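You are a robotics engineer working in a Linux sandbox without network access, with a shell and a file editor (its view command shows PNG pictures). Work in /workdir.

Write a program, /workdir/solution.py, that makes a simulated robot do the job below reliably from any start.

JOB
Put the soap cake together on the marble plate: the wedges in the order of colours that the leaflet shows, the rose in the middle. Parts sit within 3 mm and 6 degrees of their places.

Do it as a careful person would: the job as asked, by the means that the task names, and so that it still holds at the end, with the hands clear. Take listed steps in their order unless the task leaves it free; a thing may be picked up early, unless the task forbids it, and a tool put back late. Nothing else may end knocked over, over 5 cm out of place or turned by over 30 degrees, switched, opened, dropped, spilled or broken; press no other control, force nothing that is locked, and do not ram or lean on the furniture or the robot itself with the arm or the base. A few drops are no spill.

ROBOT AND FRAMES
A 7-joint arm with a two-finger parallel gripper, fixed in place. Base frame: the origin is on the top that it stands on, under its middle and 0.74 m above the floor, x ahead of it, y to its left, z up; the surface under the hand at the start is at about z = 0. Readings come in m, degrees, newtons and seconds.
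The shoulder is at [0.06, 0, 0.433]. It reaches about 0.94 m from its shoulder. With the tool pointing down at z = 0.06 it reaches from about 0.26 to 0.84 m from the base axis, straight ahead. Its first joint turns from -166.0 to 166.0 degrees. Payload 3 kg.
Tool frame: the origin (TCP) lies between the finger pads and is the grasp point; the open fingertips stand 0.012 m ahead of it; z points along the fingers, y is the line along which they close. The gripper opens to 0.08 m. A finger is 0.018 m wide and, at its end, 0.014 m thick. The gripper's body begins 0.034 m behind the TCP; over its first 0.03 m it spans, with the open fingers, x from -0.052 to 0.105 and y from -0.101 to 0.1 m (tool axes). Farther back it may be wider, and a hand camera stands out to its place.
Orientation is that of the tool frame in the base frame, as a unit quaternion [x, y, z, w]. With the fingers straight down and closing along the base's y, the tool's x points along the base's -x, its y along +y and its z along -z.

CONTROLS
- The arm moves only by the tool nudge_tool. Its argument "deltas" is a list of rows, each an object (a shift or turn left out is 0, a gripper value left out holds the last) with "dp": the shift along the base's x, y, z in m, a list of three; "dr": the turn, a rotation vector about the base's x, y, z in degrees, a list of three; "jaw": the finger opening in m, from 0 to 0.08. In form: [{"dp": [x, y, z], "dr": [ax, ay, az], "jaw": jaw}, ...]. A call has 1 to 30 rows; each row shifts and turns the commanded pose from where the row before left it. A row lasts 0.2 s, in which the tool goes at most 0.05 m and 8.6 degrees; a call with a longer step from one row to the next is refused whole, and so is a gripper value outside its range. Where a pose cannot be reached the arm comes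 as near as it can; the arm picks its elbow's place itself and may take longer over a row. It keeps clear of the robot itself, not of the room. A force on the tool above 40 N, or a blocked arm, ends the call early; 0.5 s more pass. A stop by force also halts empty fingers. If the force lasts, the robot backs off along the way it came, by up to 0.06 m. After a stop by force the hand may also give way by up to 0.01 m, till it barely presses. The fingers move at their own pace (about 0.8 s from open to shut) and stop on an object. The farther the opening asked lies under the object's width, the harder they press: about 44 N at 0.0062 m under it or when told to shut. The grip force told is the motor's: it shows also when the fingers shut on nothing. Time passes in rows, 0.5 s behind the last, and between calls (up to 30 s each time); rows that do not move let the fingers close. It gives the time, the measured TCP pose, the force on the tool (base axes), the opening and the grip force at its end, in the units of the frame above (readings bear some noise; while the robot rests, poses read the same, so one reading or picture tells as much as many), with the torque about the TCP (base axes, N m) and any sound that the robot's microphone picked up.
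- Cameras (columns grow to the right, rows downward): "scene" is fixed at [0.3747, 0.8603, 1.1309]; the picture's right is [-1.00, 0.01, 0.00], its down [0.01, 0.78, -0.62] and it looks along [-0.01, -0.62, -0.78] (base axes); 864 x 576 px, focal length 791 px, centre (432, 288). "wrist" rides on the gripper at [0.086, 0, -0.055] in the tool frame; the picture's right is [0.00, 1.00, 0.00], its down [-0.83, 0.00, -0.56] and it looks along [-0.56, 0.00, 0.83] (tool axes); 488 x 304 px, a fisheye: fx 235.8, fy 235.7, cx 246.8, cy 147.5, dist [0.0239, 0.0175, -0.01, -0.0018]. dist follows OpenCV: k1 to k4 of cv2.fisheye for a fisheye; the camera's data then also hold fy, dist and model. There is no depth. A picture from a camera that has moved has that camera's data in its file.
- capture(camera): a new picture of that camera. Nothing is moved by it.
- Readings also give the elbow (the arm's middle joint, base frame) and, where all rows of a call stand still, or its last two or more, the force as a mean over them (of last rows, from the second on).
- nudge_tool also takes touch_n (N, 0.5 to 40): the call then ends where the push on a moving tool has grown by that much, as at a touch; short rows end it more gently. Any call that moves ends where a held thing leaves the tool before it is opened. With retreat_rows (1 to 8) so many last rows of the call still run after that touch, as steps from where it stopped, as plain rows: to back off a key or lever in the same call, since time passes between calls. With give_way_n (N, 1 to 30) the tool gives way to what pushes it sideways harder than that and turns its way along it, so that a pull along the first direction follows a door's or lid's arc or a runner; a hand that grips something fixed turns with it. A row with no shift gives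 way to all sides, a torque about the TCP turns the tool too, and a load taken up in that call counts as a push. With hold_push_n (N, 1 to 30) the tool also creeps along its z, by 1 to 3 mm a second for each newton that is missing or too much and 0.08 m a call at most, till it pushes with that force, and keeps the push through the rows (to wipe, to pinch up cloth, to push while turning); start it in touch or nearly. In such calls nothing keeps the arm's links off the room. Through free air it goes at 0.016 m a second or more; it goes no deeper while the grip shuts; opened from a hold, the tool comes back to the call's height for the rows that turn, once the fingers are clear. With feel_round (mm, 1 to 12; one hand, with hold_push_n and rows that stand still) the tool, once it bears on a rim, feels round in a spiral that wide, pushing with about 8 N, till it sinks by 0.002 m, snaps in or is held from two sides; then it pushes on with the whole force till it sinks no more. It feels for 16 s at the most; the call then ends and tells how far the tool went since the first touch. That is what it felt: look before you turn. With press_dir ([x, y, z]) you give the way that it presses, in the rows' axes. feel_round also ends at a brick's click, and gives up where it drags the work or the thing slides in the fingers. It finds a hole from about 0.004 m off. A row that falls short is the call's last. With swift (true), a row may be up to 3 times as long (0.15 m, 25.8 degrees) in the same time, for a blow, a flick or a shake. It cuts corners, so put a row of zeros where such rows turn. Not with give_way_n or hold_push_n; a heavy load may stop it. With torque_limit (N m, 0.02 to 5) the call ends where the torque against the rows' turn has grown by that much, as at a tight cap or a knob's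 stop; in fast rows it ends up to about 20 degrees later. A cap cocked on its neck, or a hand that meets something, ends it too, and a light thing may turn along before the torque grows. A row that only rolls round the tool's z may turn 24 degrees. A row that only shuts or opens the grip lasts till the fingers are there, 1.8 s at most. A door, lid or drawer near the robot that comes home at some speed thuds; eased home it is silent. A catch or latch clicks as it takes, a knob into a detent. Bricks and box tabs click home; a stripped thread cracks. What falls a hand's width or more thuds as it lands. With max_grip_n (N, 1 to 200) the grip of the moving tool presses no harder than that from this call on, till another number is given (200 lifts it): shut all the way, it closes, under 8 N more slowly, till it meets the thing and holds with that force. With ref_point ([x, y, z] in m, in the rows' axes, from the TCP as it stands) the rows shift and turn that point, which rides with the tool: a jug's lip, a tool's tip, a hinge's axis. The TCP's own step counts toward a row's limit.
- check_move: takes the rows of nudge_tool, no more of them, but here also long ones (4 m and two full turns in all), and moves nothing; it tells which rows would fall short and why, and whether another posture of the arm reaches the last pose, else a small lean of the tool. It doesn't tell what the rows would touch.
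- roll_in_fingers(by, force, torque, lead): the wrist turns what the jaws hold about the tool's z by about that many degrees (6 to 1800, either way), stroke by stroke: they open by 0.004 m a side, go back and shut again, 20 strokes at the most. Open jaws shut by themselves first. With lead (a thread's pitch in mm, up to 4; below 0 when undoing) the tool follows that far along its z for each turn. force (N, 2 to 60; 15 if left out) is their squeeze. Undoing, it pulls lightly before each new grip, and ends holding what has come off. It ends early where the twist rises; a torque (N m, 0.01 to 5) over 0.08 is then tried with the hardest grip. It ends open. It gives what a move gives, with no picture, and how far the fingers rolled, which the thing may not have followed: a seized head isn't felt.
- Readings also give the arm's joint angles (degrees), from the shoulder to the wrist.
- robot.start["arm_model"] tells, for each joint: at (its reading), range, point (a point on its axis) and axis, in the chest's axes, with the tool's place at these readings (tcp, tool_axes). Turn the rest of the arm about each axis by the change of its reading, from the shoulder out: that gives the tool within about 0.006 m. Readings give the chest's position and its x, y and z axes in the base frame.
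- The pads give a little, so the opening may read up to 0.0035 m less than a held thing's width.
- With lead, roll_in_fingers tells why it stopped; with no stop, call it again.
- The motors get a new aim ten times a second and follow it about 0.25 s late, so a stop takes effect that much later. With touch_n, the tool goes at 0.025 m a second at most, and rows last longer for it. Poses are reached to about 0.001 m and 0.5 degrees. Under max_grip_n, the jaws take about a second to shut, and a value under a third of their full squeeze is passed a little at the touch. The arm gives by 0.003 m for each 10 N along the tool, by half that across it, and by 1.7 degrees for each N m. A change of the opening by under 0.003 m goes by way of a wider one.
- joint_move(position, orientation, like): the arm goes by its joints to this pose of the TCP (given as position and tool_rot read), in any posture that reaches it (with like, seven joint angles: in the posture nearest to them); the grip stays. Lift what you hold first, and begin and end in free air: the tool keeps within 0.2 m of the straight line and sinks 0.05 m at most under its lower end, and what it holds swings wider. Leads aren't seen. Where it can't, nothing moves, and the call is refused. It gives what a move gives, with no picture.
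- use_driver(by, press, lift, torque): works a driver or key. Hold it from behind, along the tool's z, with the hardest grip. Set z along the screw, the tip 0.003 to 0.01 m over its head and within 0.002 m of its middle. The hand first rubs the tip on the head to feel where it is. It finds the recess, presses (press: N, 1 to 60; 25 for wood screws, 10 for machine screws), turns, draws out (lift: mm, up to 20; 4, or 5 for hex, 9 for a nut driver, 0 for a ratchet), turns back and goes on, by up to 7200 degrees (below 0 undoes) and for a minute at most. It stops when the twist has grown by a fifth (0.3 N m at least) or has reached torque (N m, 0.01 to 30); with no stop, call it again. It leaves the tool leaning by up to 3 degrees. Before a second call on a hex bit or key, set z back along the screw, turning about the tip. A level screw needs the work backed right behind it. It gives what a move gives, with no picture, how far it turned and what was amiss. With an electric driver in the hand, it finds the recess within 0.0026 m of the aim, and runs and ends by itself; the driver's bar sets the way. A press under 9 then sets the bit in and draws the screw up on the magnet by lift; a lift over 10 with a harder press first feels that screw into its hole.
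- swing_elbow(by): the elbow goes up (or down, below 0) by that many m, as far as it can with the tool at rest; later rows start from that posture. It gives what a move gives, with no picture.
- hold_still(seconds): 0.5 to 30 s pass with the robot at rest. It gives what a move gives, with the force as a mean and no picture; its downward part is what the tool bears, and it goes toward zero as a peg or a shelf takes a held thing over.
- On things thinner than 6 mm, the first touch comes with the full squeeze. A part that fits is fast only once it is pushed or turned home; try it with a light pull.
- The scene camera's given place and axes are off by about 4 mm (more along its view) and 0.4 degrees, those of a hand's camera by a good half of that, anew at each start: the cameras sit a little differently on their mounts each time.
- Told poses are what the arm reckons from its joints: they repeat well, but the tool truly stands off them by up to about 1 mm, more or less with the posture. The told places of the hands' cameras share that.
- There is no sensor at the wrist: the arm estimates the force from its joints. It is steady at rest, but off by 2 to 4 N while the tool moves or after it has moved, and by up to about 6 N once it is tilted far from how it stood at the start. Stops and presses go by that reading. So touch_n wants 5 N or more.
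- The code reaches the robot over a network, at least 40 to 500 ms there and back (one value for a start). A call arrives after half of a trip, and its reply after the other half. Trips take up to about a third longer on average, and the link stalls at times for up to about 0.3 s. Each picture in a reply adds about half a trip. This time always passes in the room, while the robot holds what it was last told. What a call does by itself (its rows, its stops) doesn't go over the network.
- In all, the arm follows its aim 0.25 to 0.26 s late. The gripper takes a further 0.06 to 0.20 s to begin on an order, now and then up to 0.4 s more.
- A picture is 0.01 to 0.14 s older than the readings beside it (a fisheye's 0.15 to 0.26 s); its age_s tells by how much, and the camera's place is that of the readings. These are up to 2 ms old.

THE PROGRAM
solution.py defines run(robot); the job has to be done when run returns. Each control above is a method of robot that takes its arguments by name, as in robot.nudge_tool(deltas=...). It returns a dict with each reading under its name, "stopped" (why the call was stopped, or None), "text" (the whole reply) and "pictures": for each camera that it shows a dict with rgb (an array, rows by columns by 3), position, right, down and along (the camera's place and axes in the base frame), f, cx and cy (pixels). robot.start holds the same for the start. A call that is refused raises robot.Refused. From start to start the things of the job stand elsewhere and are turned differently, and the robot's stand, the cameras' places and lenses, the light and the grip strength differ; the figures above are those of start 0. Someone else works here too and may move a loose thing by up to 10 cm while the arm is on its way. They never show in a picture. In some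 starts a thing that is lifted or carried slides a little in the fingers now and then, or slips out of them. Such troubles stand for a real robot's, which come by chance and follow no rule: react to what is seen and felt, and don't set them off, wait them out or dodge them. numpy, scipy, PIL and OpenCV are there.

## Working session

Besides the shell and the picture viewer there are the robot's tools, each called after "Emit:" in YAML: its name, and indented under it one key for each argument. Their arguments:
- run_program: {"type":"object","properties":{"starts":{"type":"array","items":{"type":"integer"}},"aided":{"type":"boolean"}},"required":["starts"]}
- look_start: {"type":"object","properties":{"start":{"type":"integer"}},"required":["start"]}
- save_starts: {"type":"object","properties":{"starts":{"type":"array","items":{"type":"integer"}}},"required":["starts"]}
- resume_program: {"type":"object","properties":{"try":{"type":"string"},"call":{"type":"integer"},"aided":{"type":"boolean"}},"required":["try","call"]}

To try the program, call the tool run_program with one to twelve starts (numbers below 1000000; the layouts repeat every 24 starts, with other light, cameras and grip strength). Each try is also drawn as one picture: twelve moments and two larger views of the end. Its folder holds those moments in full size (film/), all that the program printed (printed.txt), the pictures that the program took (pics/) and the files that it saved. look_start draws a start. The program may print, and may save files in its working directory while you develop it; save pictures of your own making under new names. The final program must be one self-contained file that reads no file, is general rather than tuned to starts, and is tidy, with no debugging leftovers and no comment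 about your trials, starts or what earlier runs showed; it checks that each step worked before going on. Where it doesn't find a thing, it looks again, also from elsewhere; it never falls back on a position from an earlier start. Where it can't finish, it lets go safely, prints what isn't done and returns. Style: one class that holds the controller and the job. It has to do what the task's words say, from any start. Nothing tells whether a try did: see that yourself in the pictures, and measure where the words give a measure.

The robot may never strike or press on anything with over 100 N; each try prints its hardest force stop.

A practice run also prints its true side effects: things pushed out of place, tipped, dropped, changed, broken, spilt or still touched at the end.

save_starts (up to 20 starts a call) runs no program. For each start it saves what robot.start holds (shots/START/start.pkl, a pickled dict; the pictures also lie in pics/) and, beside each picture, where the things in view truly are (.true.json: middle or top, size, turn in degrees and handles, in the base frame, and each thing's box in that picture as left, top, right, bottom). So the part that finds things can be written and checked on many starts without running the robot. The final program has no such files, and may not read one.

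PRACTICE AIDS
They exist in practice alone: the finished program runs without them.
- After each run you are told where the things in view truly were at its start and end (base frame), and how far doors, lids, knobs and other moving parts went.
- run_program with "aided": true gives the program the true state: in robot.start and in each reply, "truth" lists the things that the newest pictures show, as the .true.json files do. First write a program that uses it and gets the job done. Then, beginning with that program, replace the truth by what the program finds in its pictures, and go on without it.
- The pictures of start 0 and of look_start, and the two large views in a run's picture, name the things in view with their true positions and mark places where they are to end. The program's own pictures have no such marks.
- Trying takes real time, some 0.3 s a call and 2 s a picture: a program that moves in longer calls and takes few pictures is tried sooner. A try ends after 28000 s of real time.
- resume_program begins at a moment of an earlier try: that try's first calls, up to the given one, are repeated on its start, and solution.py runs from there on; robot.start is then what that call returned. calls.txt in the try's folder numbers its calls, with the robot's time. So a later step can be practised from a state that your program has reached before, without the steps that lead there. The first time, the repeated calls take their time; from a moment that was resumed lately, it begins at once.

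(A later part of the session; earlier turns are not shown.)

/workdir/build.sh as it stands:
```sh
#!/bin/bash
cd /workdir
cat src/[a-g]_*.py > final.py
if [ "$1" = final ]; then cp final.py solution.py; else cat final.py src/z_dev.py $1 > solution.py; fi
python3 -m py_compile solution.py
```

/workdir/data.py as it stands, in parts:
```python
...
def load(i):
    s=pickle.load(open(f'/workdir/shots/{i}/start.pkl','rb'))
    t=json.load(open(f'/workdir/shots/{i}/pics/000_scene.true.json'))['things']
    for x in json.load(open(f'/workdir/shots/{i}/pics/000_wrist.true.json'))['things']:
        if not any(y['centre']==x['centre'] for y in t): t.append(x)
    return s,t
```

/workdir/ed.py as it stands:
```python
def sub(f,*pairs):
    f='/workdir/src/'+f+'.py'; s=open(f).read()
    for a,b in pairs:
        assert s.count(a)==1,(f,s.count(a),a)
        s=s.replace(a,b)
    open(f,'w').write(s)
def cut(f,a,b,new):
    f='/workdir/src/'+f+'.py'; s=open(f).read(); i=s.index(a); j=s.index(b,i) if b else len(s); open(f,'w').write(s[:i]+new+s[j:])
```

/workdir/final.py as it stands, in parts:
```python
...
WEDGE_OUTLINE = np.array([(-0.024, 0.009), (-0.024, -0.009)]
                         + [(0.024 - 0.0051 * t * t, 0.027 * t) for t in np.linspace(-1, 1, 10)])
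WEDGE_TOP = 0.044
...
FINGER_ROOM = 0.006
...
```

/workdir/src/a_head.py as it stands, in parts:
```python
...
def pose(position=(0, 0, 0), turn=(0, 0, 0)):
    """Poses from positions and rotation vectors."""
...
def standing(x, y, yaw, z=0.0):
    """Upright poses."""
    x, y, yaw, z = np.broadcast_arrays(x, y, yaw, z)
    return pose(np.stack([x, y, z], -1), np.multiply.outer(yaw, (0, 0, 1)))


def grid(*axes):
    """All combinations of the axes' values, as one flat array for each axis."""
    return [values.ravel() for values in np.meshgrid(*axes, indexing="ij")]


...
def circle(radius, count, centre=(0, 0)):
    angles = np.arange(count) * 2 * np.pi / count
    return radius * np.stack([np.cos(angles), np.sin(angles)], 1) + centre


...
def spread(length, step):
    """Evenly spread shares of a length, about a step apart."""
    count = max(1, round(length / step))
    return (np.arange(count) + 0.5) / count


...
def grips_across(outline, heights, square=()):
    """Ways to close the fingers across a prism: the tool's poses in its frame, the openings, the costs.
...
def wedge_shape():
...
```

```bash
cd /workdir; python3 - <<'EOF'
from ed import sub,cut
cut('a_head',"def grips_across(","def wedge_shape(",'''def grips_across(outline, heights, price=0.0, steepest=180, square=()):
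    """Ways to close the fingers across a prism: the tool's poses in its frame, the openings, the costs.

    heights are those of the fingertips. A grip costs more the more the prism would slide out of it
    or twist in it. The square ones, at the given angles, serve to set the part into its seat.
    """
    rim = np.vstack([a + np.outer(spread(np.linalg.norm(b - a), 0.0004), b - a)
                     for a, b in zip(outline, np.roll(outline, -1, 0))])
    tips, levels = grid(np.arange(-steepest, steepest + 1, 10), heights)
    lifts = levels + 0.012 * np.abs(np.cos(np.radians(tips))) + 0.009 * np.abs(np.sin(np.radians(tips)))
    middle = (rim.min(0) + rim.max(0)) / 2
    poses, openings, costs, fitting = [], [], [], []
    for angle, offset in zip(*grid(np.arange(0, 360, 7.5), np.arange(-6, 7) * 0.002)):
        frame = standing(*middle, angle - 90) @ pose(turn=(0, 180, 0))
        across, along = ((rim - middle) @ frame[:2, :2] - (offset, 0)).T
        on_pad, near_pad = np.abs(across) < 0.005, np.abs(across) < 0.009
        low, high = along[on_pad].min(), along[on_pad].max()
        slide = max(along[near_pad].max() - high, low - along[near_pad].min()) / 0.004
        first, second = (across[on_pad & (np.abs(along - end) < 0.0003)] for end in (low, high))
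        twist = max(first.min() - second.max(), second.min() - first.max(), 0) / (high - low)
        opening = 2 * (np.abs(along - (low + high) / 2).max() + FINGER_ROOM)
        if slide < 0.2 and twist < 0.15 and opening < 0.08:
            poses.append(frame @ pose(np.outer(lifts, (0, 0, -1)) + (offset, (low + high) / 2, 0), np.outer(tips, (0, 1, 0))))
            openings.append(np.full(len(tips), opening))
            costs.append(price + 3 * slide + 3 * twist + 40 * abs(offset) + 20 * np.abs(levels - heights[0]))
            fitting.append((tips == 0) & (levels >= heights[0]) & (offset == 0) & (angle in square))
    return [np.concatenate(column) for column in (poses, openings, costs, fitting)]


''')
sub('a_head',("    grips = [grips_across(WEDGE_OUTLINE, (0.032, 0.041, 0.022, 0.012), square=(0, 180))]\n",
'''    grips = [grips_across(WEDGE_OUTLINE, (0.020, 0.029, 0.010, 0.002), square=(0, 180)),
             grips_across(circle(0.009, 24, DOLLOP), (WEDGE_TOP + 0.002,), price=0.6, steepest=40)]
'''),("circle(r, 8, (0.0078, 0))","circle(r, 8, DOLLOP)"),("WEDGE_TOP = 0.044\n","WEDGE_TOP = 0.044\nDOLLOP = (0.0078, 0.0)\n"),
('''grips_across(circle(0.0205, 48), (0.062,), square=range(0, 360, 15)),
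             grips_across(circle(0.026, 48), (0.044, 0.034, 0.024))]''','''grips_across(circle(0.0205, 48), (0.050,), steepest=50, square=range(0, 360, 15)),
             grips_across(circle(0.026, 48), (0.030, 0.020, 0.012))]'''))
sub('e_plan',("costs + 40 * np.maximum(0.012 - left, 0)","costs + 30 * np.maximum(0.010 - left, 0)"),("left[order] > 0.002","left[order] > 0.0015"))
sub('c_kin',("self.limits[:, 0] + 5, self.limits[:, 1] - 5","self.limits[:, 0] + 4, self.limits[:, 1] - 4"))
EOF
./build.sh; OMP_NUM_THREADS=1 python3 off2.py 0 1 2 5 9 11; python3 - <<'EOF'
from replay import *
log=pickle.load(open('runs/010_start2/log.pkl','rb'))
for n,(nm,k,r) in enumerate(log):
    if isinstance(r,str):
        for m in range(n-3,n+9):
            nm,k,r=log[m]
            if nm=='joint_move': print(m,np.round(k['position'],3),np.round(k['like']), r if isinstance(r,str) else r['joint angles'])
            elif nm=='nudge_tool': print(m,r['joint angles'])
EOF
```

```text
0 init 0.3 survey 2.7 leaflet True plate True missing [] True False
    pink [0.18 0.06] ASIDE tilt 50 phi 8 [-0. -0. 35.] [ -2  17   4 162  19  51   2] 0.6s route 2 0.0s
    purple [ 0.17 -0.18] ASIDE tilt 40 phi 0 [-0.  0. 35.] [-42  16  -6 157 -12  47  -5] 0.5s route 2 0.0s
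    yellow [0.77 0.06] ASIDE tilt 0 phi 68 [ 6.  5. 32.] [ 37  65 -44  80  50  55  99] 1.2s route 4 0.4s
    black [ 0.27 -0.23] ASIDE tilt 0 phi -68 [ 6. -5. 32.] [-46  13   0 170   1  -3 -43] 0.4s route 2 0.0s
1 init 0.3 survey 2.5 leaflet True plate True missing [] True True
    purple [0.23 0.24] ASIDE tilt 0 phi -38 [-1. -7. 32.] [ 54  13  -1 169  -5  -3  61] 1.4s route 4 0.5s
    black [0.91 0.06] ASIDE tilt 30 phi 180 [-0. -4. 35.] [ 18  67 -16  71  32  15 -15] 0.4s route 2 0.0s
    rose [ 0.26 -0.01] seat tilt 0 phi 180 [ 0.  0. 62.] [-23  10  35 164 142  -9 -94] 0.3s route 2 0.0s
2 init 0.3 survey 2.5 leaflet True plate True missing ['pink'] True True
    black [0.9  0.16] ASIDE tilt 40 phi 98 [ 6. -0. 61.] [  6  64   3  76 -19   1  15] 0.5s route 2 0.0s
5 init 0.2 survey 2.3 leaflet True plate True missing [] True True
    pink [0.61 0.66] ASIDE tilt 40 phi -158 [ 8.  0. 61.] [ 63  63 -18  75 -32  11  66] 0.5s route 2 0.0s
    black [0.73 0.49] ASIDE tilt 20 phi 180 [-0.  0. 34.] [30 64  8 69 -9 27 -3] 0.5s route 2 0.0s
9 init 0.3 survey 2.4 leaflet True plate True missing [] True True
    yellow [0.62 0.65] ASIDE tilt 40 phi -165 [ 8.  0. 61.] [ 59  63 -10  78  21   0  -7] 0.3s route 2 0.0s
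    pink [0.05 0.51] ASIDE tilt 10 phi 112 [ 6. -5. 33.] [105  28 -13 137 -14  12  79] 1.0s route 4 0.2s
11 init 0.2 survey 2.5 leaflet True plate True missing [] True True
    purple [0.24 0.69] seat tilt 0 phi 180 [-0. -0. 32.] [102  61 -35  80  41  51 111] 0.3s route 2 0.0s
    pink [0.25 0.82] ASIDE tilt 30 phi 68 [ 6.  5. 35.] [  82   64   -7   75   -8   13 -157] 0.5s route 2 0.1s
51 [-7.5, 14.9, 18.6, 167.6, -109.9, 5.1, -34.6]
52 [0.369 0.049 0.202] [  23.   -6.  -18.  168. -103.   20.  -47.] [21.0, -6.4, -16.0, 168.1, -103.5, 19.5, -46.9]
53 [0.41  0.036 0.265] [ 53. -28. -54. 169. -97.  34. -59.] it found no way there; nothing moved
56 [0.485 0.096 0.187] [ 19.  11.  -6. 148. -54.  21. -19.] [18.6, 11.1, -6.2, 148.6, -53.9, 20.9, -18.5]
57 [0.56  0.188 0.141] [ 16.  29.   4. 129.  -4.  23.  10.] [16.4, 28.6, 3.7, 128.9, -4.3, 22.7, 9.4]
58 [16.3, 28.6, 3.7, 128.9, -4.3, 22.7, 9.4]
60 [17.2, 32.3, 3.0, 127.6, -4.8, 20.6, 10.4]
61 [17.8, 41.4, 2.1, 123.8, -5.6, 15.4, 10.4]
```

```bash
cd /workdir && ls && wc -l src/*.py && cat build.sh && cat src/a_head.py src/b_class.py
```

```text
__pycache__
build.sh
data.py
ed.py
explib.py
final.py
g1.py
g2.py
kin0.py
m10.npy
mont.py
o1.txt
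o2.txt
off1.py
off2.py
off3.py
off4.py
pics
replay.py
runs
shots
solution.py
src
start0
t1.py
t2.py
t3.py
t4.py
t5.py
t6.py
t7.py
t8.py
t9.py
v
vis0.py
  426 src/a_head.py
   45 src/b_class.py
  108 src/c_kin.py
  465 src/d_see.py
  154 src/e_plan.py
   64 src/f_move.py
  238 src/g_job.py
   62 src/z_dev.py
 1562 total
#!/bin/bash
cd /workdir
cat src/[a-g]_*.py > final.py
if [ "$1" = final ]; then cp final.py solution.py; else cat final.py src/z_dev.py $1 > solution.py; fi
python3 -m py_compile solution.py
"""Puts the soap cake together on the marble plate, as the leaflet shows it.

Things are found by fitting their shapes to the pictures: roughly in the scene camera, finely in
the wrist camera. Poses are 4 x 4 matrices in the base frame; lengths are in m, angles in degrees.
"""
import itertools
from types import SimpleNamespace as Record

import cv2
import numpy as np
from scipy.linalg import block_diag
from scipy.spatial import ConvexHull
from scipy.spatial.distance import cdist
from scipy.spatial.transform import Rotation

COLOURS = ("pink", "purple", "yellow", "black")
COUNTS = dict({colour: 2 for colour in COLOURS}, rose=1)

# Each tint is a stretch in the plane of log(red / green) and log(blue / green), with grey at 0.
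TINTS = {
    "table": ((-0.17, -0.17), (-0.32, -0.32)),
    "grey": ((-0.01, 0.03), (0.06, -0.14)),
    "pink": ((0.23, 0.02), (0.58, 0.06)),
    "purple": ((0.09, 0.20), (0.28, 0.62)),
    "yellow": ((0.08, -0.46), (0.30, -1.60)),
    "rose": ((0.85, 0.10), (2.00, 0.40)),
}
TABLE_TINT = -0.21

# The parts. A wedge's x axis points from its narrow face to its round one.
WEDGE_OUTLINE = np.array([(-0.024, 0.009), (-0.024, -0.009)]
                         + [(0.024 - 0.0051 * t * t, 0.027 * t) for t in np.linspace(-1, 1, 10)])
WEDGE_TOP = 0.044
DOLLOP = (0.0078, 0.0)
PLATE_FLOOR = 0.016
RIB_TOP = 0.024
POCKET_RADIUS = 0.052

# The leaflet, and places on it as (right of its middle, up from its lower edge).
LEAFLET_SIZE = (0.42, 0.30)
LEAFLET_LEAN = 30.0
LEAFLET_DEPTH = 0.20
PLAN_VIEW = (0.1505, 0.0625)
FINISHED_VIEW = (0.05, 0.075)
STEP_ICONS = ((-0.016, 0.255), (0.085, 0.255), (0.187, 0.256), (-0.116, 0.124))

# The robot's own body. Boxes are (x, y, z) ranges: the hand's in the tool frame.
HAND_BOXES = (
    ((-0.022, 0.022), (-0.102, 0.102), (-0.060, -0.034)),
    ((-0.032, 0.032), (-0.104, 0.104), (-0.125, -0.060)),
    ((-0.052, -0.020), (-0.020, 0.020), (-0.080, -0.034)),
    ((0.068, 0.105), (-0.018, 0.018), (-0.080, -0.034)),
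    ((0.020, 0.070), (-0.008, 0.008), (-0.105, -0.058)),
)
MOUNT_BOX = ((-0.20, 0.15), (-0.135, 0.21), (0.07, 0.10))
COLUMNS = ((0.06, 0.0, 0.075, 0.10, 0.36), (0.0, 0.0, 0.09, 0.0, 0.17), (-0.15, 0.165, 0.04, 0.10, 1.0))

# The first six joints of postures to start from, the first joint counted from the way to the work.
POSTURES = ((0, 30, 0, 110, 0, 50), (-80, 50, 65, 150, -55, 60), (80, 50, -65, 150, 55, 60),
            (-40, 20, 30, 160, -110, 10), (40, 20, -30, 160, 110, 10))

# How far a fit may move a thing: standard deviations of its shift (m) and its turn (rad).
RESTING = (0.02, 0.02, 0.0004, 0.002, 0.002, 0.3)
ROUND = (0.02, 0.02, 0.0006, 0.002, 0.002, 1e-6)
LEANING = (0.02, 0.02, 0.003, 0.01, 0.01, 0.1)
LOOSE = (0.005, 0.005, 0.005, 0.1, 0.1, 0.1)
SLIDING = (0.003, 0.0001, 0.003, 0.002, 0.06, 0.002)
SEATED = (0.0004, 0.0004, 0.0002, 0.002, 0.002, 0.01)
FIXED = (1e-6,) * 6
WRIST_RANGE = 0.42

# Handling.
GRIP_FORCE = 15.0
TOUCH_FORCE = 10.0
FINGER_ROOM = 0.006
HOVER_HEIGHT = 0.095
CLUTTER_HEIGHT = 0.075


class Trouble(Exception):
    """A step did not work; the job looks again and goes on from what it then finds."""


def pose(position=(0, 0, 0), turn=(0, 0, 0)):
    """Poses from positions and rotation vectors."""
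    position, turn = np.broadcast_arrays(np.asarray(position, float), np.asarray(turn, float))
    result = np.zeros(position.shape[:-1] + (4, 4))
    matrices = Rotation.from_rotvec(np.radians(turn).reshape(-1, 3)).as_matrix()
    result[..., :3, :3] = matrices.reshape(position.shape + (3,))
    result[..., :3, 3] = position
    result[..., 3, 3] = 1
    return result


def standing(x, y, yaw, z=0.0):
    """Upright poses."""
    x, y, yaw, z = np.broadcast_arrays(x, y, yaw, z)
    return pose(np.stack([x, y, z], -1), np.multiply.outer(yaw, (0, 0, 1)))


def grid(*axes):
    """All combinations of the axes' values, as one flat array for each axis."""
    return [values.ravel() for values in np.meshgrid(*axes, indexing="ij")]


def carried(poses, points):
    """Points given in the frames of the poses, in the base frame."""
    return points @ np.swapaxes(poses[..., :3, :3], -1, -2) + poses[..., None, :3, 3]


def unit(vectors):
    return vectors / (np.linalg.norm(vectors, axis=-1, keepdims=True) + 1e-12)


def turn_between(start, end):
    """The rotation vector, about the base's axes, that takes one pose's axes to another's."""
    turn = end[..., :3, :3] @ np.swapaxes(start[..., :3, :3], -1, -2)
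    return Rotation.from_matrix(turn).as_rotvec(degrees=True)


def distance(first, second):
    return np.linalg.norm(first[..., :3, 3] - second[..., :3, 3], axis=-1)


def angle_between(first, second):
    return np.linalg.norm(turn_between(first, second), axis=-1)


def shifted(poses, by):
    """Poses moved along the base's axes."""
    return pose(by) @ poses


def approach(tools):
    """The way from above the clutter down to each pose of the tool, midway between its z and the plumb line."""
    way = tools[..., :3, 2] - (0, 0, 1)
    way = way - tools[..., :3, 1] * (way * tools[..., :3, 1]).sum(-1, keepdims=True)
    return way * HOVER_HEIGHT / np.maximum(-way[..., 2:], 0.5)


def tilt(poses):
    return np.degrees(np.arccos(np.clip(poses[..., 2, 2], -1, 1)))


def heading(poses):
    return np.degrees(np.arctan2(poses[..., 1, 0], poses[..., 0, 0]))


def circle(radius, count, centre=(0, 0)):
    angles = np.arange(count) * 2 * np.pi / count
    return radius * np.stack([np.cos(angles), np.sin(angles)], 1) + centre


def at_height(outline, z):
    return np.column_stack([outline, np.full(len(outline), z)])


def spread(length, step):
    """Evenly spread shares of a length, about a step apart."""
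    count = max(1, round(length / step))
    return (np.arange(count) + 0.5) / count


def box_points(box, step):
    """Points on the faces of a box."""
    axes = [np.linspace(low, high, int(np.ceil((high - low) / step)) + 1) for low, high in box]
    points = np.stack(grid(*axes), 1)
    return points[np.isclose(points[:, :, None], np.array(box)).any((1, 2))]


def finger_boxes(gap):
    side = gap / 2
    boxes = [((-0.009, 0.009), (side, side + 0.015), (-0.011, 0.012)),
             ((-0.011, 0.011), (side + 0.002, side + 0.028), (-0.036, -0.011))]
    return boxes + [(x, (-y[1], -y[0]), z) for x, y, z in boxes]


def solid(rings, paints, step, creases=()):
    """Samples of the faces and edges of a convex solid that is stacked from outlines.

    rings are (outline, height) from the bottom up; paints name the bands between them and the top.
    An edge sample has the normals of its two faces; creases lists the rings that show as lines
    even where they are no part of the silhouette.
    """
    rings = [at_height(outline, z) for outline, z in rings]
    ahead = [np.roll(ring, -1, 0) - ring for ring in rings]
    up = np.tile((0.0, 0.0, 1.0), (len(rings[0]), 1))
    normals = [-up] + [unit(np.cross(a + b, high - low))
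                       for low, high, a, b in zip(rings, rings[1:], ahead, ahead[1:])] + [up]
    faces, edges = [], []
    for level, ring in enumerate(rings):
        for i, (corner, side) in enumerate(zip(ring, ahead[level])):
            length = np.linalg.norm(side)
            below, above = normals[level][i], normals[level + 1][i]
            edges += [(corner + t * side, unit(side), below, above, level in creases)
                      for t in spread(length, step / 2)]
            if level + 1 < len(rings):
                rise = rings[level + 1][i] - corner
                height = np.linalg.norm(rise)
                edges += [(corner + t * rise, unit(rise), normals[level + 1][i - 1], above, False)
                          for t in spread(height, step / 2)]
                cells = list(itertools.product(spread(length, step), spread(height, step)))
                faces += [(corner + s * side + t * rise, above * length * height / len(cells), paints[level])
                          for s, t in cells]
    for ring, normal in ((rings[0], -up[0]), (rings[-1], up[0])):
        outline = ring[:, :2].astype(np.float32)
        axes = [low + spread(high - low, step) * (high - low) for low, high in zip(outline.min(0), outline.max(0))]
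        inside = [p for p in zip(*grid(*axes)) if cv2.pointPolygonTest(outline, p, False) > 0]
        faces += [((*p, ring[0, 2]), normal * cv2.contourArea(outline) / len(inside), paints[-1]) for p in inside]
    return Record(corners=np.vstack(rings), faces=faces, edges=edges)


def shape(body, crown, radius, grips=(), rests=((0, 0, -1),)):
    """A thing's shape: the body gives the edges to fit; rests are the ways down when it lies still."""
    solids = [body] + crown
    corners = np.vstack([s.corners for s in solids])
    points, areas, paints = (np.array(column) for column in zip(*sum((s.faces for s in solids), [])))
    edges = [np.array(column) for column in zip(*body.edges)]
    middle = np.array([0, 0, corners[:, 2].max() * 0.4])
    lying = []
    for down in unit(np.array(rests, float)):
        turn = Rotation.align_vectors([(0, 0, -1)], [down])[0]
        x, y, _ = turn.apply(middle)
        lying.append(pose((-x, -y, (corners @ down).max()), turn.as_rotvec(degrees=True)))
    cloud = np.vstack([corners, edges[0], points])
    cloud = cloud[np.unique(np.round(cloud / 0.006), axis=0, return_index=True)[1]]
    return Record(solids=solids, corners=corners, points=points, areas=areas, paints=paints, edges=edges,
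                  middle=middle, radius=radius, rests=np.array(lying), cloud=cloud,
                  grips=[np.concatenate(column) for column in zip(*grips)])


def grips_across(outline, heights, price=0.0, steepest=180, square=()):
    """Ways to close the fingers across a prism: the tool's poses in its frame, the openings, the costs.

    heights are those of the fingertips. A grip costs more the more the prism would slide out of it
    or twist in it. The square ones, at the given angles, serve to set the part into its seat.
    """
    rim = np.vstack([a + np.outer(spread(np.linalg.norm(b - a), 0.0004), b - a)
                     for a, b in zip(outline, np.roll(outline, -1, 0))])
    tips, levels = grid(np.arange(-steepest, steepest + 1, 10), heights)
    lifts = levels + 0.012 * np.abs(np.cos(np.radians(tips))) + 0.009 * np.abs(np.sin(np.radians(tips)))
    middle = (rim.min(0) + rim.max(0)) / 2
    poses, openings, costs, fitting = [], [], [], []
    for angle, offset in zip(*grid(np.arange(0, 360, 7.5), np.arange(-6, 7) * 0.002)):
        frame = standing(*middle, angle - 90) @ pose(turn=(0, 180, 0))
        across, along = ((rim - middle) @ frame[:2, :2] - (offset, 0)).T
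        on_pad, near_pad = np.abs(across) < 0.005, np.abs(across) < 0.009
        low, high = along[on_pad].min(), along[on_pad].max()
        slide = max(along[near_pad].max() - high, low - along[near_pad].min()) / 0.004
        first, second = (across[on_pad & (np.abs(along - end) < 0.0003)] for end in (low, high))
        twist = max(first.min() - second.max(), second.min() - first.max(), 0) / (high - low)
        opening = 2 * (np.abs(along - (low + high) / 2).max() + FINGER_ROOM)
        if slide < 0.2 and twist < 0.15 and opening < 0.08:
            poses.append(frame @ pose(np.outer(lifts, (0, 0, -1)) + (offset, (low + high) / 2, 0), np.outer(tips, (0, 1, 0))))
            openings.append(np.full(len(tips), opening))
            costs.append(price + 3 * slide + 3 * twist + 40 * abs(offset) + 20 * np.abs(levels - heights[0]))
            fitting.append((tips == 0) & (levels >= heights[0]) & (offset == 0) & (angle in square))
    return [np.concatenate(column) for column in (poses, openings, costs, fitting)]


def wedge_shape():
    body = solid([(WEDGE_OUTLINE, z) for z in (0, 0.015, 0.0217, WEDGE_TOP)],
                 ("body", "cream", "body", "body"), 0.005, creases=(1, 2, 3))
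    dollop = solid([(circle(r, 8, DOLLOP), z) for r, z in ((0.0105, WEDGE_TOP), (0.009, 0.049), (0.002, 0.058))],
                   ("cream",) * 3, 0.005)
    grips = [grips_across(WEDGE_OUTLINE, (0.020, 0.029, 0.010, 0.002), square=(0, 180)),
             grips_across(circle(0.009, 24, DOLLOP), (WEDGE_TOP + 0.002,), price=0.6, steepest=40)]
    return shape(body, [dollop], 0.027, grips,
                 ((0, 0, -1), (-0.387, 0.922, 0), (-0.387, -0.922, 0), (1, 0, 0), (-1, 0, 0), (-0.45, 0, 0.9)))


def rose_shape():
    body = solid([(circle(r, 36), z) for r, z in ((0.025, 0.008), (0.026, 0.010), (0.026, 0.044), (0.0245, 0.0465))],
                 ("cream",) * 4, 0.006)
    bloom = solid([(circle(r, 12), z) for r, z in ((0.017, 0.0465), (0.0205, 0.058), (0.0205, 0.069))],
                  ("body",) * 3, 0.005)
    peg = solid([(circle(0.013, 8), z) for z in (0, 0.008)], ("cream",) * 2, 0.02)
    peg.faces = []
    grips = [grips_across(circle(0.0205, 48), (0.050,), steepest=50, square=range(0, 360, 15)),
             grips_across(circle(0.026, 48), (0.030, 0.020, 0.012))]
    return shape(body, [bloom, peg], 0.026, grips, ((0, 0, -1), (1, 0, 0), (0, 0, 1)))


def plate_shape():
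    body = solid([(circle(0.0957, 96), z) for z in (0, 0.0154)], ("marble",) * 2, 0.012)
    ribs = solid([(circle(0.083, 48), z) for z in (PLATE_FLOOR, RIB_TOP)], ("marble",) * 2, 0.02)
    ribs.faces = []
    return shape(body, [ribs], 0.096)


def on_leaflet(spots):
    """Places on the leaflet's face in its frame, whose origin is the middle of its lower edge."""
    across, up = np.moveaxis(np.asarray(spots, float), -1, 0)
    lean = np.radians(LEAFLET_LEAN)
    return np.stack([across, up * np.sin(lean), up * np.cos(lean)], -1)


def leaflet_shape():
    width, height = LEAFLET_SIZE
    corners = on_leaflet([(-width / 2, 0), (width / 2, 0), (width / 2, height), (-width / 2, height)])
    normal = unit(np.cross(corners[1] - corners[0], corners[2] - corners[1]))
    edges = [(a + t * (b - a), unit(b - a), normal, -normal, False)
             for a, b in zip(corners, np.roll(corners, -1, 0)) for t in spread(np.linalg.norm(b - a), 0.01)]
    face = on_leaflet(np.stack(grid(np.linspace(-width / 2, width / 2, 29), np.linspace(0, height, 21)), 1))
    rim = face[np.abs(face[:, 0]) > width / 2 - 0.001]
    stand = [rim + t * (rim * (1, 0, 0) + (0, LEAFLET_DEPTH, 0) - rim) for t in (0.25, 0.5, 0.75, 1)]
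    tiles = [on_leaflet(np.stack(grid((u, u + width / 6), (v, v + height / 3)), 1))
             for u, v in zip(*grid(np.arange(-3, 3) * width / 6, np.arange(3) * height / 3))]
    tiles = [Record(corners=np.vstack([tile, tile - 0.003 * normal])) for tile in tiles]
    return Record(solids=tiles, edges=[np.array(column) for column in zip(*edges)], cloud=np.vstack([face] + stand))


def tint_maps(rgb, balance):
    """For each tint, how likely each pixel is to have it; balance is the table's colour."""
    image = np.log(cv2.GaussianBlur(rgb, (0, 0), 0.7) + 6) - np.log(balance + 6)
    u, v = (image[..., channel] - image[..., 1] + TABLE_TINT for channel in (0, 2))
    misses = []
    for (u0, v0), (u1, v1) in TINTS.values():
        du, dv = u1 - u0, v1 - v0
        share = np.clip(((u - u0) * du + (v - v0) * dv) / (du * du + dv * dv), 0, 1)
        misses.append(np.hypot(u - u0 - share * du, v - v0 - share * dv))
    odds = np.exp((np.min(misses, 0) - misses) / 0.025)
    maps = dict(zip(TINTS, (odds / odds.sum(0)).astype(np.float32)))
    small = cv2.resize(np.dstack([maps["table"] * image[..., 1], maps["table"]]).astype(np.float32), None,
                       fx=0.125, fy=0.125, interpolation=cv2.INTER_AREA)
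    light = cv2.resize(cv2.GaussianBlur(small, (0, 0), 4), u.shape[::-1])
    bright = np.clip((image[..., 1] - light[..., 0] / (light[..., 1] + 0.02) + 0.25) / 0.4, 0, 1).astype(np.float32)
    maps.update(black=maps["grey"] * (1 - bright), white=maps["grey"] * bright, plate=1 - maps["table"])
    return maps


def told_pose(picture):
    axes = Rotation.from_matrix(np.column_stack([picture["right"], picture["down"], picture["along"]]))
    return pose(picture["position"], axes.as_rotvec(degrees=True))


def camera_pose(view):
    return view.told @ view.mount.pose


def project(view, points):
    """Pixels of points."""
    camera = camera_pose(view)
    x, y, z = np.moveaxis((points - camera[:3, 3]) @ camera[:3, :3], -1, 0)
    if view.distortion is None:
        scale = 1 / np.maximum(z, 0.02)
    else:
        off_axis = np.hypot(x, y) + 1e-9
        angle = np.minimum(np.arctan2(off_axis, z), 1.5)
        scale = angle * np.polyval([*view.distortion[::-1], 1], angle * angle) / off_axis
    return np.stack([x * scale, y * scale], -1) * view.focal + view.centre


def look_up(image, pixels):
    """An image's values at the nearest pixels; 0 outside it."""
    column, row = np.moveaxis(np.rint(pixels).astype(int), -1, 0)
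    height, width = image.shape
    inside = (column >= 0) & (column < width) & (row >= 0) & (row < height)
    return image[np.clip(row, 0, height - 1), np.clip(column, 0, width - 1)] * inside


def blend(image, pixels):
    """An image's values between its pixels, for a two-dimensional array of them."""
    return cv2.remap(image, pixels.astype(np.float32), None, cv2.INTER_LINEAR, borderMode=cv2.BORDER_REPLICATE)


def in_sight(view, depths, points):
    """Which points lie in the picture and in front of what the depth map holds."""
    away = np.linalg.norm(points - camera_pose(view)[:3, 3], axis=-1)
    return look_up(depths, project(view, points)) > away


def cover(view, depths, pieces):
    """Draws convex pieces, each given by its corners, into a depth map at their nearest depth."""
    eye = camera_pose(view)[:3, 3]
    layer = np.full_like(depths, 9.0)
    ranked = [(np.linalg.norm(corners - eye, axis=1).min(), corners) for corners in pieces]
    for depth, corners in sorted(ranked, key=lambda entry: -entry[0]):
        pixels = project(view, corners)
        if (np.abs(pixels - view.centre) < view.centre + 30).all(1).any():
            hull = cv2.convexHull(np.rint(pixels).astype(np.int32))
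            cv2.fillConvexPoly(layer, hull, float(depth))
            cv2.polylines(layer, [hull], True, float(depth), 3)
    return np.minimum(depths, layer)


def pixel_rays(view):
    """The direction in which each pixel looks, in the camera's axes."""
    rows, columns = np.indices(view.rgb.shape[:2])
    flat = (np.dstack([columns, rows]) - view.centre) / view.focal
    off_axis = np.linalg.norm(flat, axis=-1, keepdims=True)
    angle = np.arctan(off_axis)
    if view.distortion is not None:
        angles = np.linspace(0, 1.4, 100)
        angle = np.interp(off_axis, angles * np.polyval([*view.distortion[::-1], 1], angles * angles), angles)
    return np.dstack([unit(flat) * np.sin(angle), np.cos(angle)]).astype(np.float32)


def depth_map(view, pieces):
    """The depth map of convex pieces, found ray by ray."""
    camera = camera_pose(view)
    depths = np.full(view.rgb.shape[:2], 9.0, np.float32)
    for corners in pieces:
        inside = cover(view, np.full_like(depths, 9.0), [corners]) < 9
        corners = (corners - camera[:3, 3]) @ camera[:3, :3]
        planes = ConvexHull(corners).equations
        planes = np.unique(planes[planes[:, 3] > 0].round(6), axis=0).astype(np.float32)
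        entries = planes[:, 3] / np.maximum(-view.rays[inside] @ planes[:, :3].T, 1e-6)
        farthest = np.linalg.norm(corners, axis=1).max()
        depths[inside] = np.minimum(depths[inside], np.minimum(entries.max(1, initial=0), farthest))
    return depths


def edge_offsets(image, pixels, normals, reach):
    """How far along each normal the nearest strong edge lies, in pixels, and how strong it is."""
    steps = np.arange(-reach - 1.5, reach + 1.6, 0.5)
    lines = pixels[:, None] + steps[:, None] * normals[:, None]
    profiles = sum(blend(image, lines + side * normals[:, None, ::-1] * (1, -1)) for side in (-1, 0, 1)) / 3
    slopes = np.linalg.norm(profiles[:, 2:] - profiles[:, :-2], axis=-1)
    steps = steps[1:-1]
    peaks = np.zeros_like(slopes)
    peaks[:, 1:-1] = slopes[:, 1:-1] * (slopes[:, 1:-1] >= np.maximum(slopes[:, 2:], slopes[:, :-2]))
    best = np.argmax(peaks * np.exp(-(steps / reach) ** 2), 1)
    strength = peaks[np.arange(len(best)), best]
    weights = np.maximum(slopes - 0.6 * strength[:, None], 0) * (np.abs(steps - steps[best, None]) < 1.6)
    return (weights * steps).sum(1) / (weights.sum(1) + 1e-9), strength


class SoapCake:
    """The controller and the job."""

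    def __init__(self, robot):
        self.robot = robot
        self.model = robot.start["arm_model"]
        self.chest = np.array(robot.start["chest position"])
        self.shoulder = self.chest + self.model["point"][0]
        self.limits = np.array(self.model["range"])
        wedge = wedge_shape()
        self.shapes = dict({colour: wedge for colour in COLOURS},
                           rose=rose_shape(), plate=plate_shape(), leaflet=leaflet_shape())
        self.seats = np.concatenate([standing(0, 0, np.arange(8) * 45.0) @ pose((POCKET_RADIUS, 0, PLATE_FLOOR)),
                                     [pose((0, 0, PLATE_FLOOR))]])
        self.random = np.random.default_rng(0)
        self.table_colour = {}
        self.overview = None
        self.table = None
        self.level = 0.0
        self.leaflet = None
        self.plate = None
        self.parts = []
        self.held = None
        self.ring = None
        self.steps = None
        self.phantoms = []
        self.failures = []
        self.calibrated = False
        self.plate_measured = False
        self.dropped = False
        self.inspected = False
        self.note(robot.start)
        self.mounts = {"scene": Record(pose=np.eye(4)),
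                       "wrist": Record(pose=np.linalg.inv(self.tool) @ told_pose(robot.start["pictures"]["wrist"]))}

    def note(self, reply):
        """Keeps the readings of a reply."""
        self.tool = pose(reply["position"], Rotation.from_quat(reply["tool_rot"]).as_rotvec(degrees=True))
        self.joints = np.array(reply["joint angles"])
        self.gap = reply["finger_gap"]
        if self.held is not None:
            self.held.pose = self.tool @ self.held.in_hand
        return reply
```

```bash
cd /workdir && cat src/c_kin.py src/e_plan.py
```

```text
    # ------------------------------------------------------------------ the arm's geometry

    def forward(self, joints):
        """For rows of joint angles: the tool's poses, and a point on each joint's axis with its direction."""
        frames = np.tile(np.eye(4), (len(joints), 1, 1))
        points, axes = [], []
        for angles, at, point, axis in zip(joints.T, self.model["at"], self.chest + self.model["point"],
                                           unit(np.array(self.model["axis"]))):
            points.append(frames[:, :3, :3] @ point + frames[:, :3, 3])
            axes.append(frames[:, :3, :3] @ axis)
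            frames = frames @ pose(point, np.outer(angles - at, axis)) @ pose(-point)
        turn = Rotation.from_matrix(np.transpose(self.model["tool_axes"])).as_rotvec(degrees=True)
        return frames @ pose(self.chest + self.model["tcp"], turn), np.stack(points, 1), np.stack(axes, 1)

    def arm_balls(self, joints):
        """Centres and radii of balls that enclose the arm, from the wrist to the upper arm."""
        tools, points, axes = self.forward(joints)
        tip, along, wrist, elbow = tools[:, :3, 3], tools[:, :3, 2], points[:, 4], points[:, 3]
        balls = [(tip - back * along, 0.052) for back in (0.15, 0.20, 0.25)]
        balls += [(carried(tools, np.array([[0.02, -0.055, -0.135]]))[:, 0], 0.04), (wrist, 0.062)]
        balls += [(wrist - back * axes[:, 4] + side * axes[:, 5], 0.055)
                  for back, side in ((0, -0.035), (0, 0.07), (0.06, 0.07), (0.12, 0.065), (0.18, 0.045))]
        balls += [(wrist - back * axes[:, 4], 0.07) for back in (0.24, 0.32)]
        balls += [(elbow, 0.11)] + [(self.shoulder + up * axes[:, 2], 0.09) for up in (0.22, 0.12, 0.0)]
        return np.stack([centre for centre, _ in balls], 1), np.array([radius for _, radius in balls])

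    def solve(self, tools, seeds):
        """Joint angles near the seeds that bring the tool to the poses, and which of them get it there."""
        joints = np.array(seeds, float)
        low, high = self.limits[:, 0] + 4, self.limits[:, 1] - 4
        for _ in range(50):
            reached, points, axes = self.forward(joints)
            miss = np.hstack([tools[:, :3, 3] - reached[:, :3, 3], 0.2 * np.radians(turn_between(reached, tools))])
            if np.abs(miss).max() < 1e-4:
                break
            freedom = np.clip(np.minimum(joints - low, high - joints) / 15, 0.1, 1)[..., None]
            slopes = np.concatenate([np.cross(axes, reached[:, None, :3, 3] - points), 0.2 * axes], 2) * freedom
            normal = np.swapaxes(slopes, 1, 2) @ slopes + 5e-5 * np.eye(6)
            step = np.degrees(freedom * slopes @ np.linalg.solve(normal, miss[..., None]))[..., 0]
            joints = np.clip(joints + step / np.maximum(1, np.abs(step).max(1, keepdims=True) / 20), low, high)
        return joints, np.linalg.norm(miss, axis=1) < 7e-4

    def reach_left(self, tools):
        """How much farther the arm could stretch at each pose of the tool."""
        bent = np.zeros((30, 7))
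        bent[:, 3] = np.linspace(self.limits[3, 0], 60, 30)
        frames, points, _ = self.forward(bent)
        length = np.linalg.norm(points[:, 4] - self.shoulder, axis=1).max()
        wrist = (points[0, 4] - frames[0, :3, 3]) @ frames[0, :3, :3]
        shoulder = np.einsum("ni,nij->nj", self.shoulder - tools[:, :3, 3], tools[:, :3, :3])
        return length - np.hypot(np.hypot(*shoulder[:, :2].T) - np.hypot(*wrist[:2]), shoulder[:, 2] - wrist[2])

    def azimuth(self, poses):
        return np.degrees(np.arctan2(poses[..., 1, 3] - self.shoulder[1], poses[..., 0, 3] - self.shoulder[0]))

    # ------------------------------------------------------------------ keeping clear

    def obstacles(self, *unwanted):
        """What the robot must not touch: points with the room to leave round them, and walls."""
        clouds = [(np.vstack([at_height(circle(radius, 20, (x, y)), z) for z in np.arange(low, high, 0.025)]), 0.008)
                  for x, y, radius, low, high in COLUMNS]
        own = len(clouds[0][0]) + len(clouds[1][0])
        clouds += [(box_points(MOUNT_BOX, 0.015), 0.006)]
        clouds += [(carried(t.pose, self.shapes[t.kind].cloud), 0.012 if t is self.leaflet else 0.0005 if t.measured else 0.003)
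                   for t in self.things() if t is not self.held and all(t is not u for u in unwanted)]
        walls, offsets = self.walls()
        return Record(points=np.vstack([points for points, _ in clouds]), own=own, walls=walls, wall_offsets=offsets,
                      room=np.concatenate([np.full(len(points), room) for points, room in clouds]))

    def walls(self):
        """Inward normals and offsets of the walls that may stand behind the leaflet and at the table's near end."""
        if self.leaflet is None:
            return np.zeros((0, 2)), np.zeros(0)
        along = unit(self.leaflet.pose[:2, 0])
        sides = np.roll(self.table, -1, 0) - self.table
        lengths = (sides @ along) * (np.abs(unit(sides) @ along) > 0.99)
        if np.abs(lengths).max() > 0.3:
            along = unit((sides * lengths[:, None]).sum(0))
        forward = along[::-1] * (1, -1)
        back = min((self.table @ forward).min(), self.leaflet.pose[:2, 3] @ forward - LEAFLET_DEPTH + 0.01)
        along = along * np.sign((self.table @ along).min() + (self.table @ along).max())
        return np.array([forward, along]), np.array([back - 0.01, min((self.table @ along).min(), -0.27) - 0.03])

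    def hand_room(self, tools, gaps, obstacles, floor=0.003, load=None):
        """The room that is left round the hand, and round a box that it carries, at each pose of the tool."""
        gaps = np.broadcast_to(gaps, len(tools))
        boxes = list(HAND_BOXES) + ([] if load is None else [load])
        corners = carried(tools, np.vstack([box_points(box, 1) for box in boxes + finger_boxes(gaps.max())]))
        room = corners[..., 2].min(1) - floor
        room = np.minimum(room, (corners[..., :2] @ obstacles.walls.T - obstacles.wall_offsets).min((1, 2), initial=1))
        which, near = np.nonzero(cdist(tools[:, :3, 3] - 0.05 * tools[:, :3, 2], obstacles.points) < 0.16)
        local = np.einsum("ni,nij->nj", obstacles.points[near] - tools[which, :3, 3], tools[which, :3, :3])
        beside = np.column_stack([local[:, 0], np.abs(local[:, 1]) - gaps[which] / 2, local[:, 2]])
        left = np.full(len(local), 1.0)
        for points, group in ((local, boxes), (beside, finger_boxes(0)[:2])):
            for box in np.array(group):
                left = np.minimum(left, np.maximum(box[:, 0] - points, points - box[:, 1]).max(1))
        np.minimum.at(room, which, left - obstacles.room[near])
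        return room

    def arm_room(self, joints, obstacles):
        """The room that is left round the arm in each posture."""
        centres, radii = self.arm_balls(joints)
        left = (cdist(centres.reshape(-1, 3), obstacles.points) - obstacles.room).reshape(*centres.shape[:2], -1)
        left[:, -5:, :obstacles.own] = 1
        walls = (centres[..., :2] @ obstacles.walls.T - obstacles.wall_offsets).min(2, initial=1)
        return (np.minimum(np.minimum(left.min(2), walls), centres[..., 2] - 0.005) - radii).min(1)

    # ------------------------------------------------------------------ planning

    def feasible(self, tools, gaps, costs, obstacles):
        """Yields, cheapest first, a plan for each pose of the tool that can be approached from above."""
        gaps = np.broadcast_to(gaps, len(tools))
        hovers = shifted(tools, -approach(tools))
        left = self.reach_left(tools)
        costs = costs + np.minimum(distance(hovers, self.tool), 0.2) + angle_between(hovers, self.tool) / 600
        costs = costs + 30 * np.maximum(0.010 - left, 0) - 0.3 * self.hovering(hovers)
        for failure in self.failures:
            costs = costs + 0.6 * ((distance(tools, failure) < 0.025) & (angle_between(failure, tools) < 25))
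        order = np.argsort(costs)
        order = order[left[order] > 0.0015]
        for batch in np.array_split(order, [8, *range(40, len(order), 120)]):
            for share in (0, 0.12, 0.25, 0.45, 0.7, 1):
                if len(batch):
                    poses = shifted(tools[batch], -share * approach(tools[batch]))
                    batch = batch[self.hand_room(poses, gaps[batch], obstacles) > 0]
            for few in (batch[i:i + 8] for i in range(0, len(batch), 8)):
                for index, joints in zip(few, self.postures(tools[few], hovers[few], obstacles)):
                    if joints is not None:
                        yield Record(index=index, tool=tools[index], hover=hovers[index], gap=gaps[index], joints=joints)

    def hovering(self, hovers):
        return (distance(hovers, self.tool) < 0.02) & (angle_between(hovers, self.tool) < 10)

    def postures(self, tools, hovers, obstacles):
        """For each pose, the best posture to hover in and come down from; None where there is none."""
        seeds = np.array([(*posture, roll) for posture in POSTURES for roll in (-160, -45, 70)] + [self.joints], float)
        count = len(seeds)
        seeds = np.tile(seeds, (len(tools), 1, 1))
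        seeds[:, :-1, 0] += self.azimuth(tools)[:, None]
        low, good = self.solve(np.repeat(tools, count, 0), seeds.reshape(-1, 7))
        high, also = self.solve(np.repeat(hovers, count, 0), low)
        good &= also & (np.abs(high - low).max(1) < 50)
        if good.any():
            good[good] = np.minimum(self.arm_room(low[good], obstacles), self.arm_room(high[good], obstacles)) > 0
        slack = np.minimum(np.minimum(low, high) - self.limits[:, 0], self.limits[:, 1] - np.maximum(low, high))
        costs = np.abs(high[:, [2, 4]]).sum(1) + 5 * np.maximum(20 - slack, 0).sum(1) + 0.3 * np.abs(high - self.joints).max(1)
        costs = np.where(good, costs, np.inf).reshape(-1, count)
        return [joints[np.argmin(cost)] if np.isfinite(cost.min()) else None
                for joints, cost in zip(high.reshape(-1, count, 7), costs)]

    def seat_plans(self, part, in_hand, gap, seats):
        """Plans to set a part that is held in this way into one of the seats."""
        turns = (0,) if part.kind in COLOURS else range(0, 360, 20)
        seats, turns = grid(seats, turns)
        places = self.seats[seats] @ standing(0, 0, turns)
        tools = self.plate.pose @ places @ np.linalg.inv(in_hand)
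        if tilt(tools[0]) > 165:
            for plan in self.feasible(tools, gap, np.zeros(len(tools)), self.obstacles(part, self.plate)):
                plan.seat, plan.place = seats[plan.index], places[plan.index]
                yield plan

    def aside_plans(self, part, in_hand, gap):
        """Plans to set a part that is held in this way down on a free spot, as upright as it can be."""
        obstacles = self.obstacles(part)
        spots = np.stack(grid(np.arange(-0.8, 0.8, 0.03), np.arange(-0.8, 0.8, 0.03)), 1)
        spots = spots[(np.abs(np.linalg.norm(spots - self.shoulder[:2], axis=1) - 0.5) < 0.2) & (self.on_table(spots) > 0.07)]
        free = cdist(spots, obstacles.points[:, :2]).min(1)
        leaflet = cdist(spots, carried(self.leaflet.pose, self.shapes["leaflet"].cloud)[:, :2]).min(1)
        costs = (8 * np.maximum(0.14 - free, 0) + 3 * np.maximum(0.25 - leaflet, 0) + 2 * np.abs(np.linalg.norm(spots - self.shoulder[:2], axis=1) - 0.5)
                 + 0.3 * np.linalg.norm(spots - part.pose[:2, 3], axis=1))
        best = np.argsort(costs)[:25]
        best = best[free[best] > 0.055]
        rests, prices = self.resting_ways(part, in_hand, gap)
        spot, turns, rest = grid(best, np.arange(0, 360, 30), np.arange(len(rests)))
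        if len(spot):
            tools = standing(*spots[spot].T, turns) @ rests[rest] @ np.linalg.inv(in_hand)
            outward = (tools[:, :2, 2] * unit(spots[spot] - self.shoulder[:2])).sum(1)
            for plan in self.feasible(tools, gap, costs[spot] + prices[rest] - 0.5 * outward, obstacles):
                plan.seat = None
                yield plan

    def resting_ways(self, part, in_hand, gap):
        """The poses, with their costs, in which a held part can be left without the hand meeting the table."""
        form = self.shapes[part.kind]
        hand = np.vstack([box_points(box, 1) for box in list(HAND_BOXES) + finger_boxes(gap)])
        rests, costs = [], []
        for rest in form.rests:
            if tilt(rest) < 1 or tilt(rest) < tilt(part.pose) - 40:
                leans = unit(np.cross((rest @ np.linalg.inv(in_hand))[:3, 2], (0, 0, -1)))
                for lean in (0, 6, 12) if part.kind in COLOURS else (0, 6):
                    leaning = pose(turn=lean * leans) @ rest
                    leaning[2, 3] -= carried(leaning, form.corners)[:, 2].min()
                    if carried(leaning @ np.linalg.inv(in_hand), hand)[:, 2].min() > 0.004:
                        rests.append(leaning)
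                        costs.append(lean / 10 + tilt(rest) / 20)
                        break
        return np.array(rests), np.array(costs)

    def grasp_plan(self, parts, seats=None):
        """The best plan to take one of the parts so that it can go into one of the seats, or else aside."""
        for part in sorted(parts, key=lambda part: distance(part.pose, self.tool)):
            grips, gaps, costs, fitting = self.shapes[part.kind].grips
            tools = part.pose @ grips
            usable = (tilt(tools) > 160) & fitting if seats else (tilt(tools) > 128) & (np.abs(tools[:, 2, 1]) < 0.3)
            if not usable.any():
                continue
            grips, gaps, tools = grips[usable], gaps[usable], tools[usable]
            costs = costs[usable] + (180 - tilt(tools)) / 100 + 2 * np.abs(tools[:, 2, 1])
            if tilt(part.pose) > 30:
                costs = costs + (180 - tilt(grips)) / 30
            for plan in itertools.islice(self.feasible(tools, gaps, costs, self.obstacles(part)), 150):
                in_hand = np.linalg.inv(grips[plan.index])
                onward = self.seat_plans(part, in_hand, plan.gap, seats) if seats else self.aside_plans(part, in_hand, plan.gap)
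                if next(onward, None) is not None and self.has_route(plan):
                    plan.part, plan.for_seat = part, bool(seats)
                    return plan
        return None

    def has_route(self, plan):
        return self.hovering(plan.hover) or self.route(plan.joints) is not None

    def route(self, goal):
        """Postures that lead from the present one to the goal, straight by the joints and clear of everything."""
        ends = np.array([self.joints, goal])
        tools = self.forward(ends)[0]
        obstacles = self.obstacles()
        load = None
        if self.held is not None:
            corners = carried(self.held.in_hand, self.shapes[self.held.kind].corners)
            load = np.column_stack([corners.min(0), corners.max(0)])

        def room(joints):
            hand = self.hand_room(self.forward(joints)[0], self.gap, obstacles, CLUTTER_HEIGHT, load)
            return np.minimum(hand, self.arm_room(joints, obstacles))

        needed = np.minimum(room(ends) - 0.003, 0.012)

        def clear(first, last):
            path = np.linspace(first, last, int(np.abs(last - first).max() / 2.5) + 2)
            away = cdist(self.forward(path)[0][:, :3, 3], tools[:, :3, 3])
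            return (room(path) > np.minimum((needed + 0.05 * away).min(1), 0.012)).all()

        if clear(*ends):
            return ends
        rises = np.linspace(0.05, 0.35, 30)[:, None] * ((0, 0, 1) + self.random.normal(0, 0.6, (30, 3)) * (1, 1, 0.2))
        rises[::5, :2] = 0
        leaving, coming = [ends[0]], [ends[1]]
        for rise in rises:
            up, down = self.solve(shifted(tools, rise), ends)[0]
            ways = []
            if clear(ends[0], up):
                ways += [(up, stop) for stop in coming]
                leaving.append(up)
            if clear(down, ends[1]):
                ways += [(stop, down) for stop in leaving]
                coming.append(down)
            for way in ways[-6:]:
                if clear(*way):
                    return np.array([ends[0], *way, ends[1]])
        return None
```

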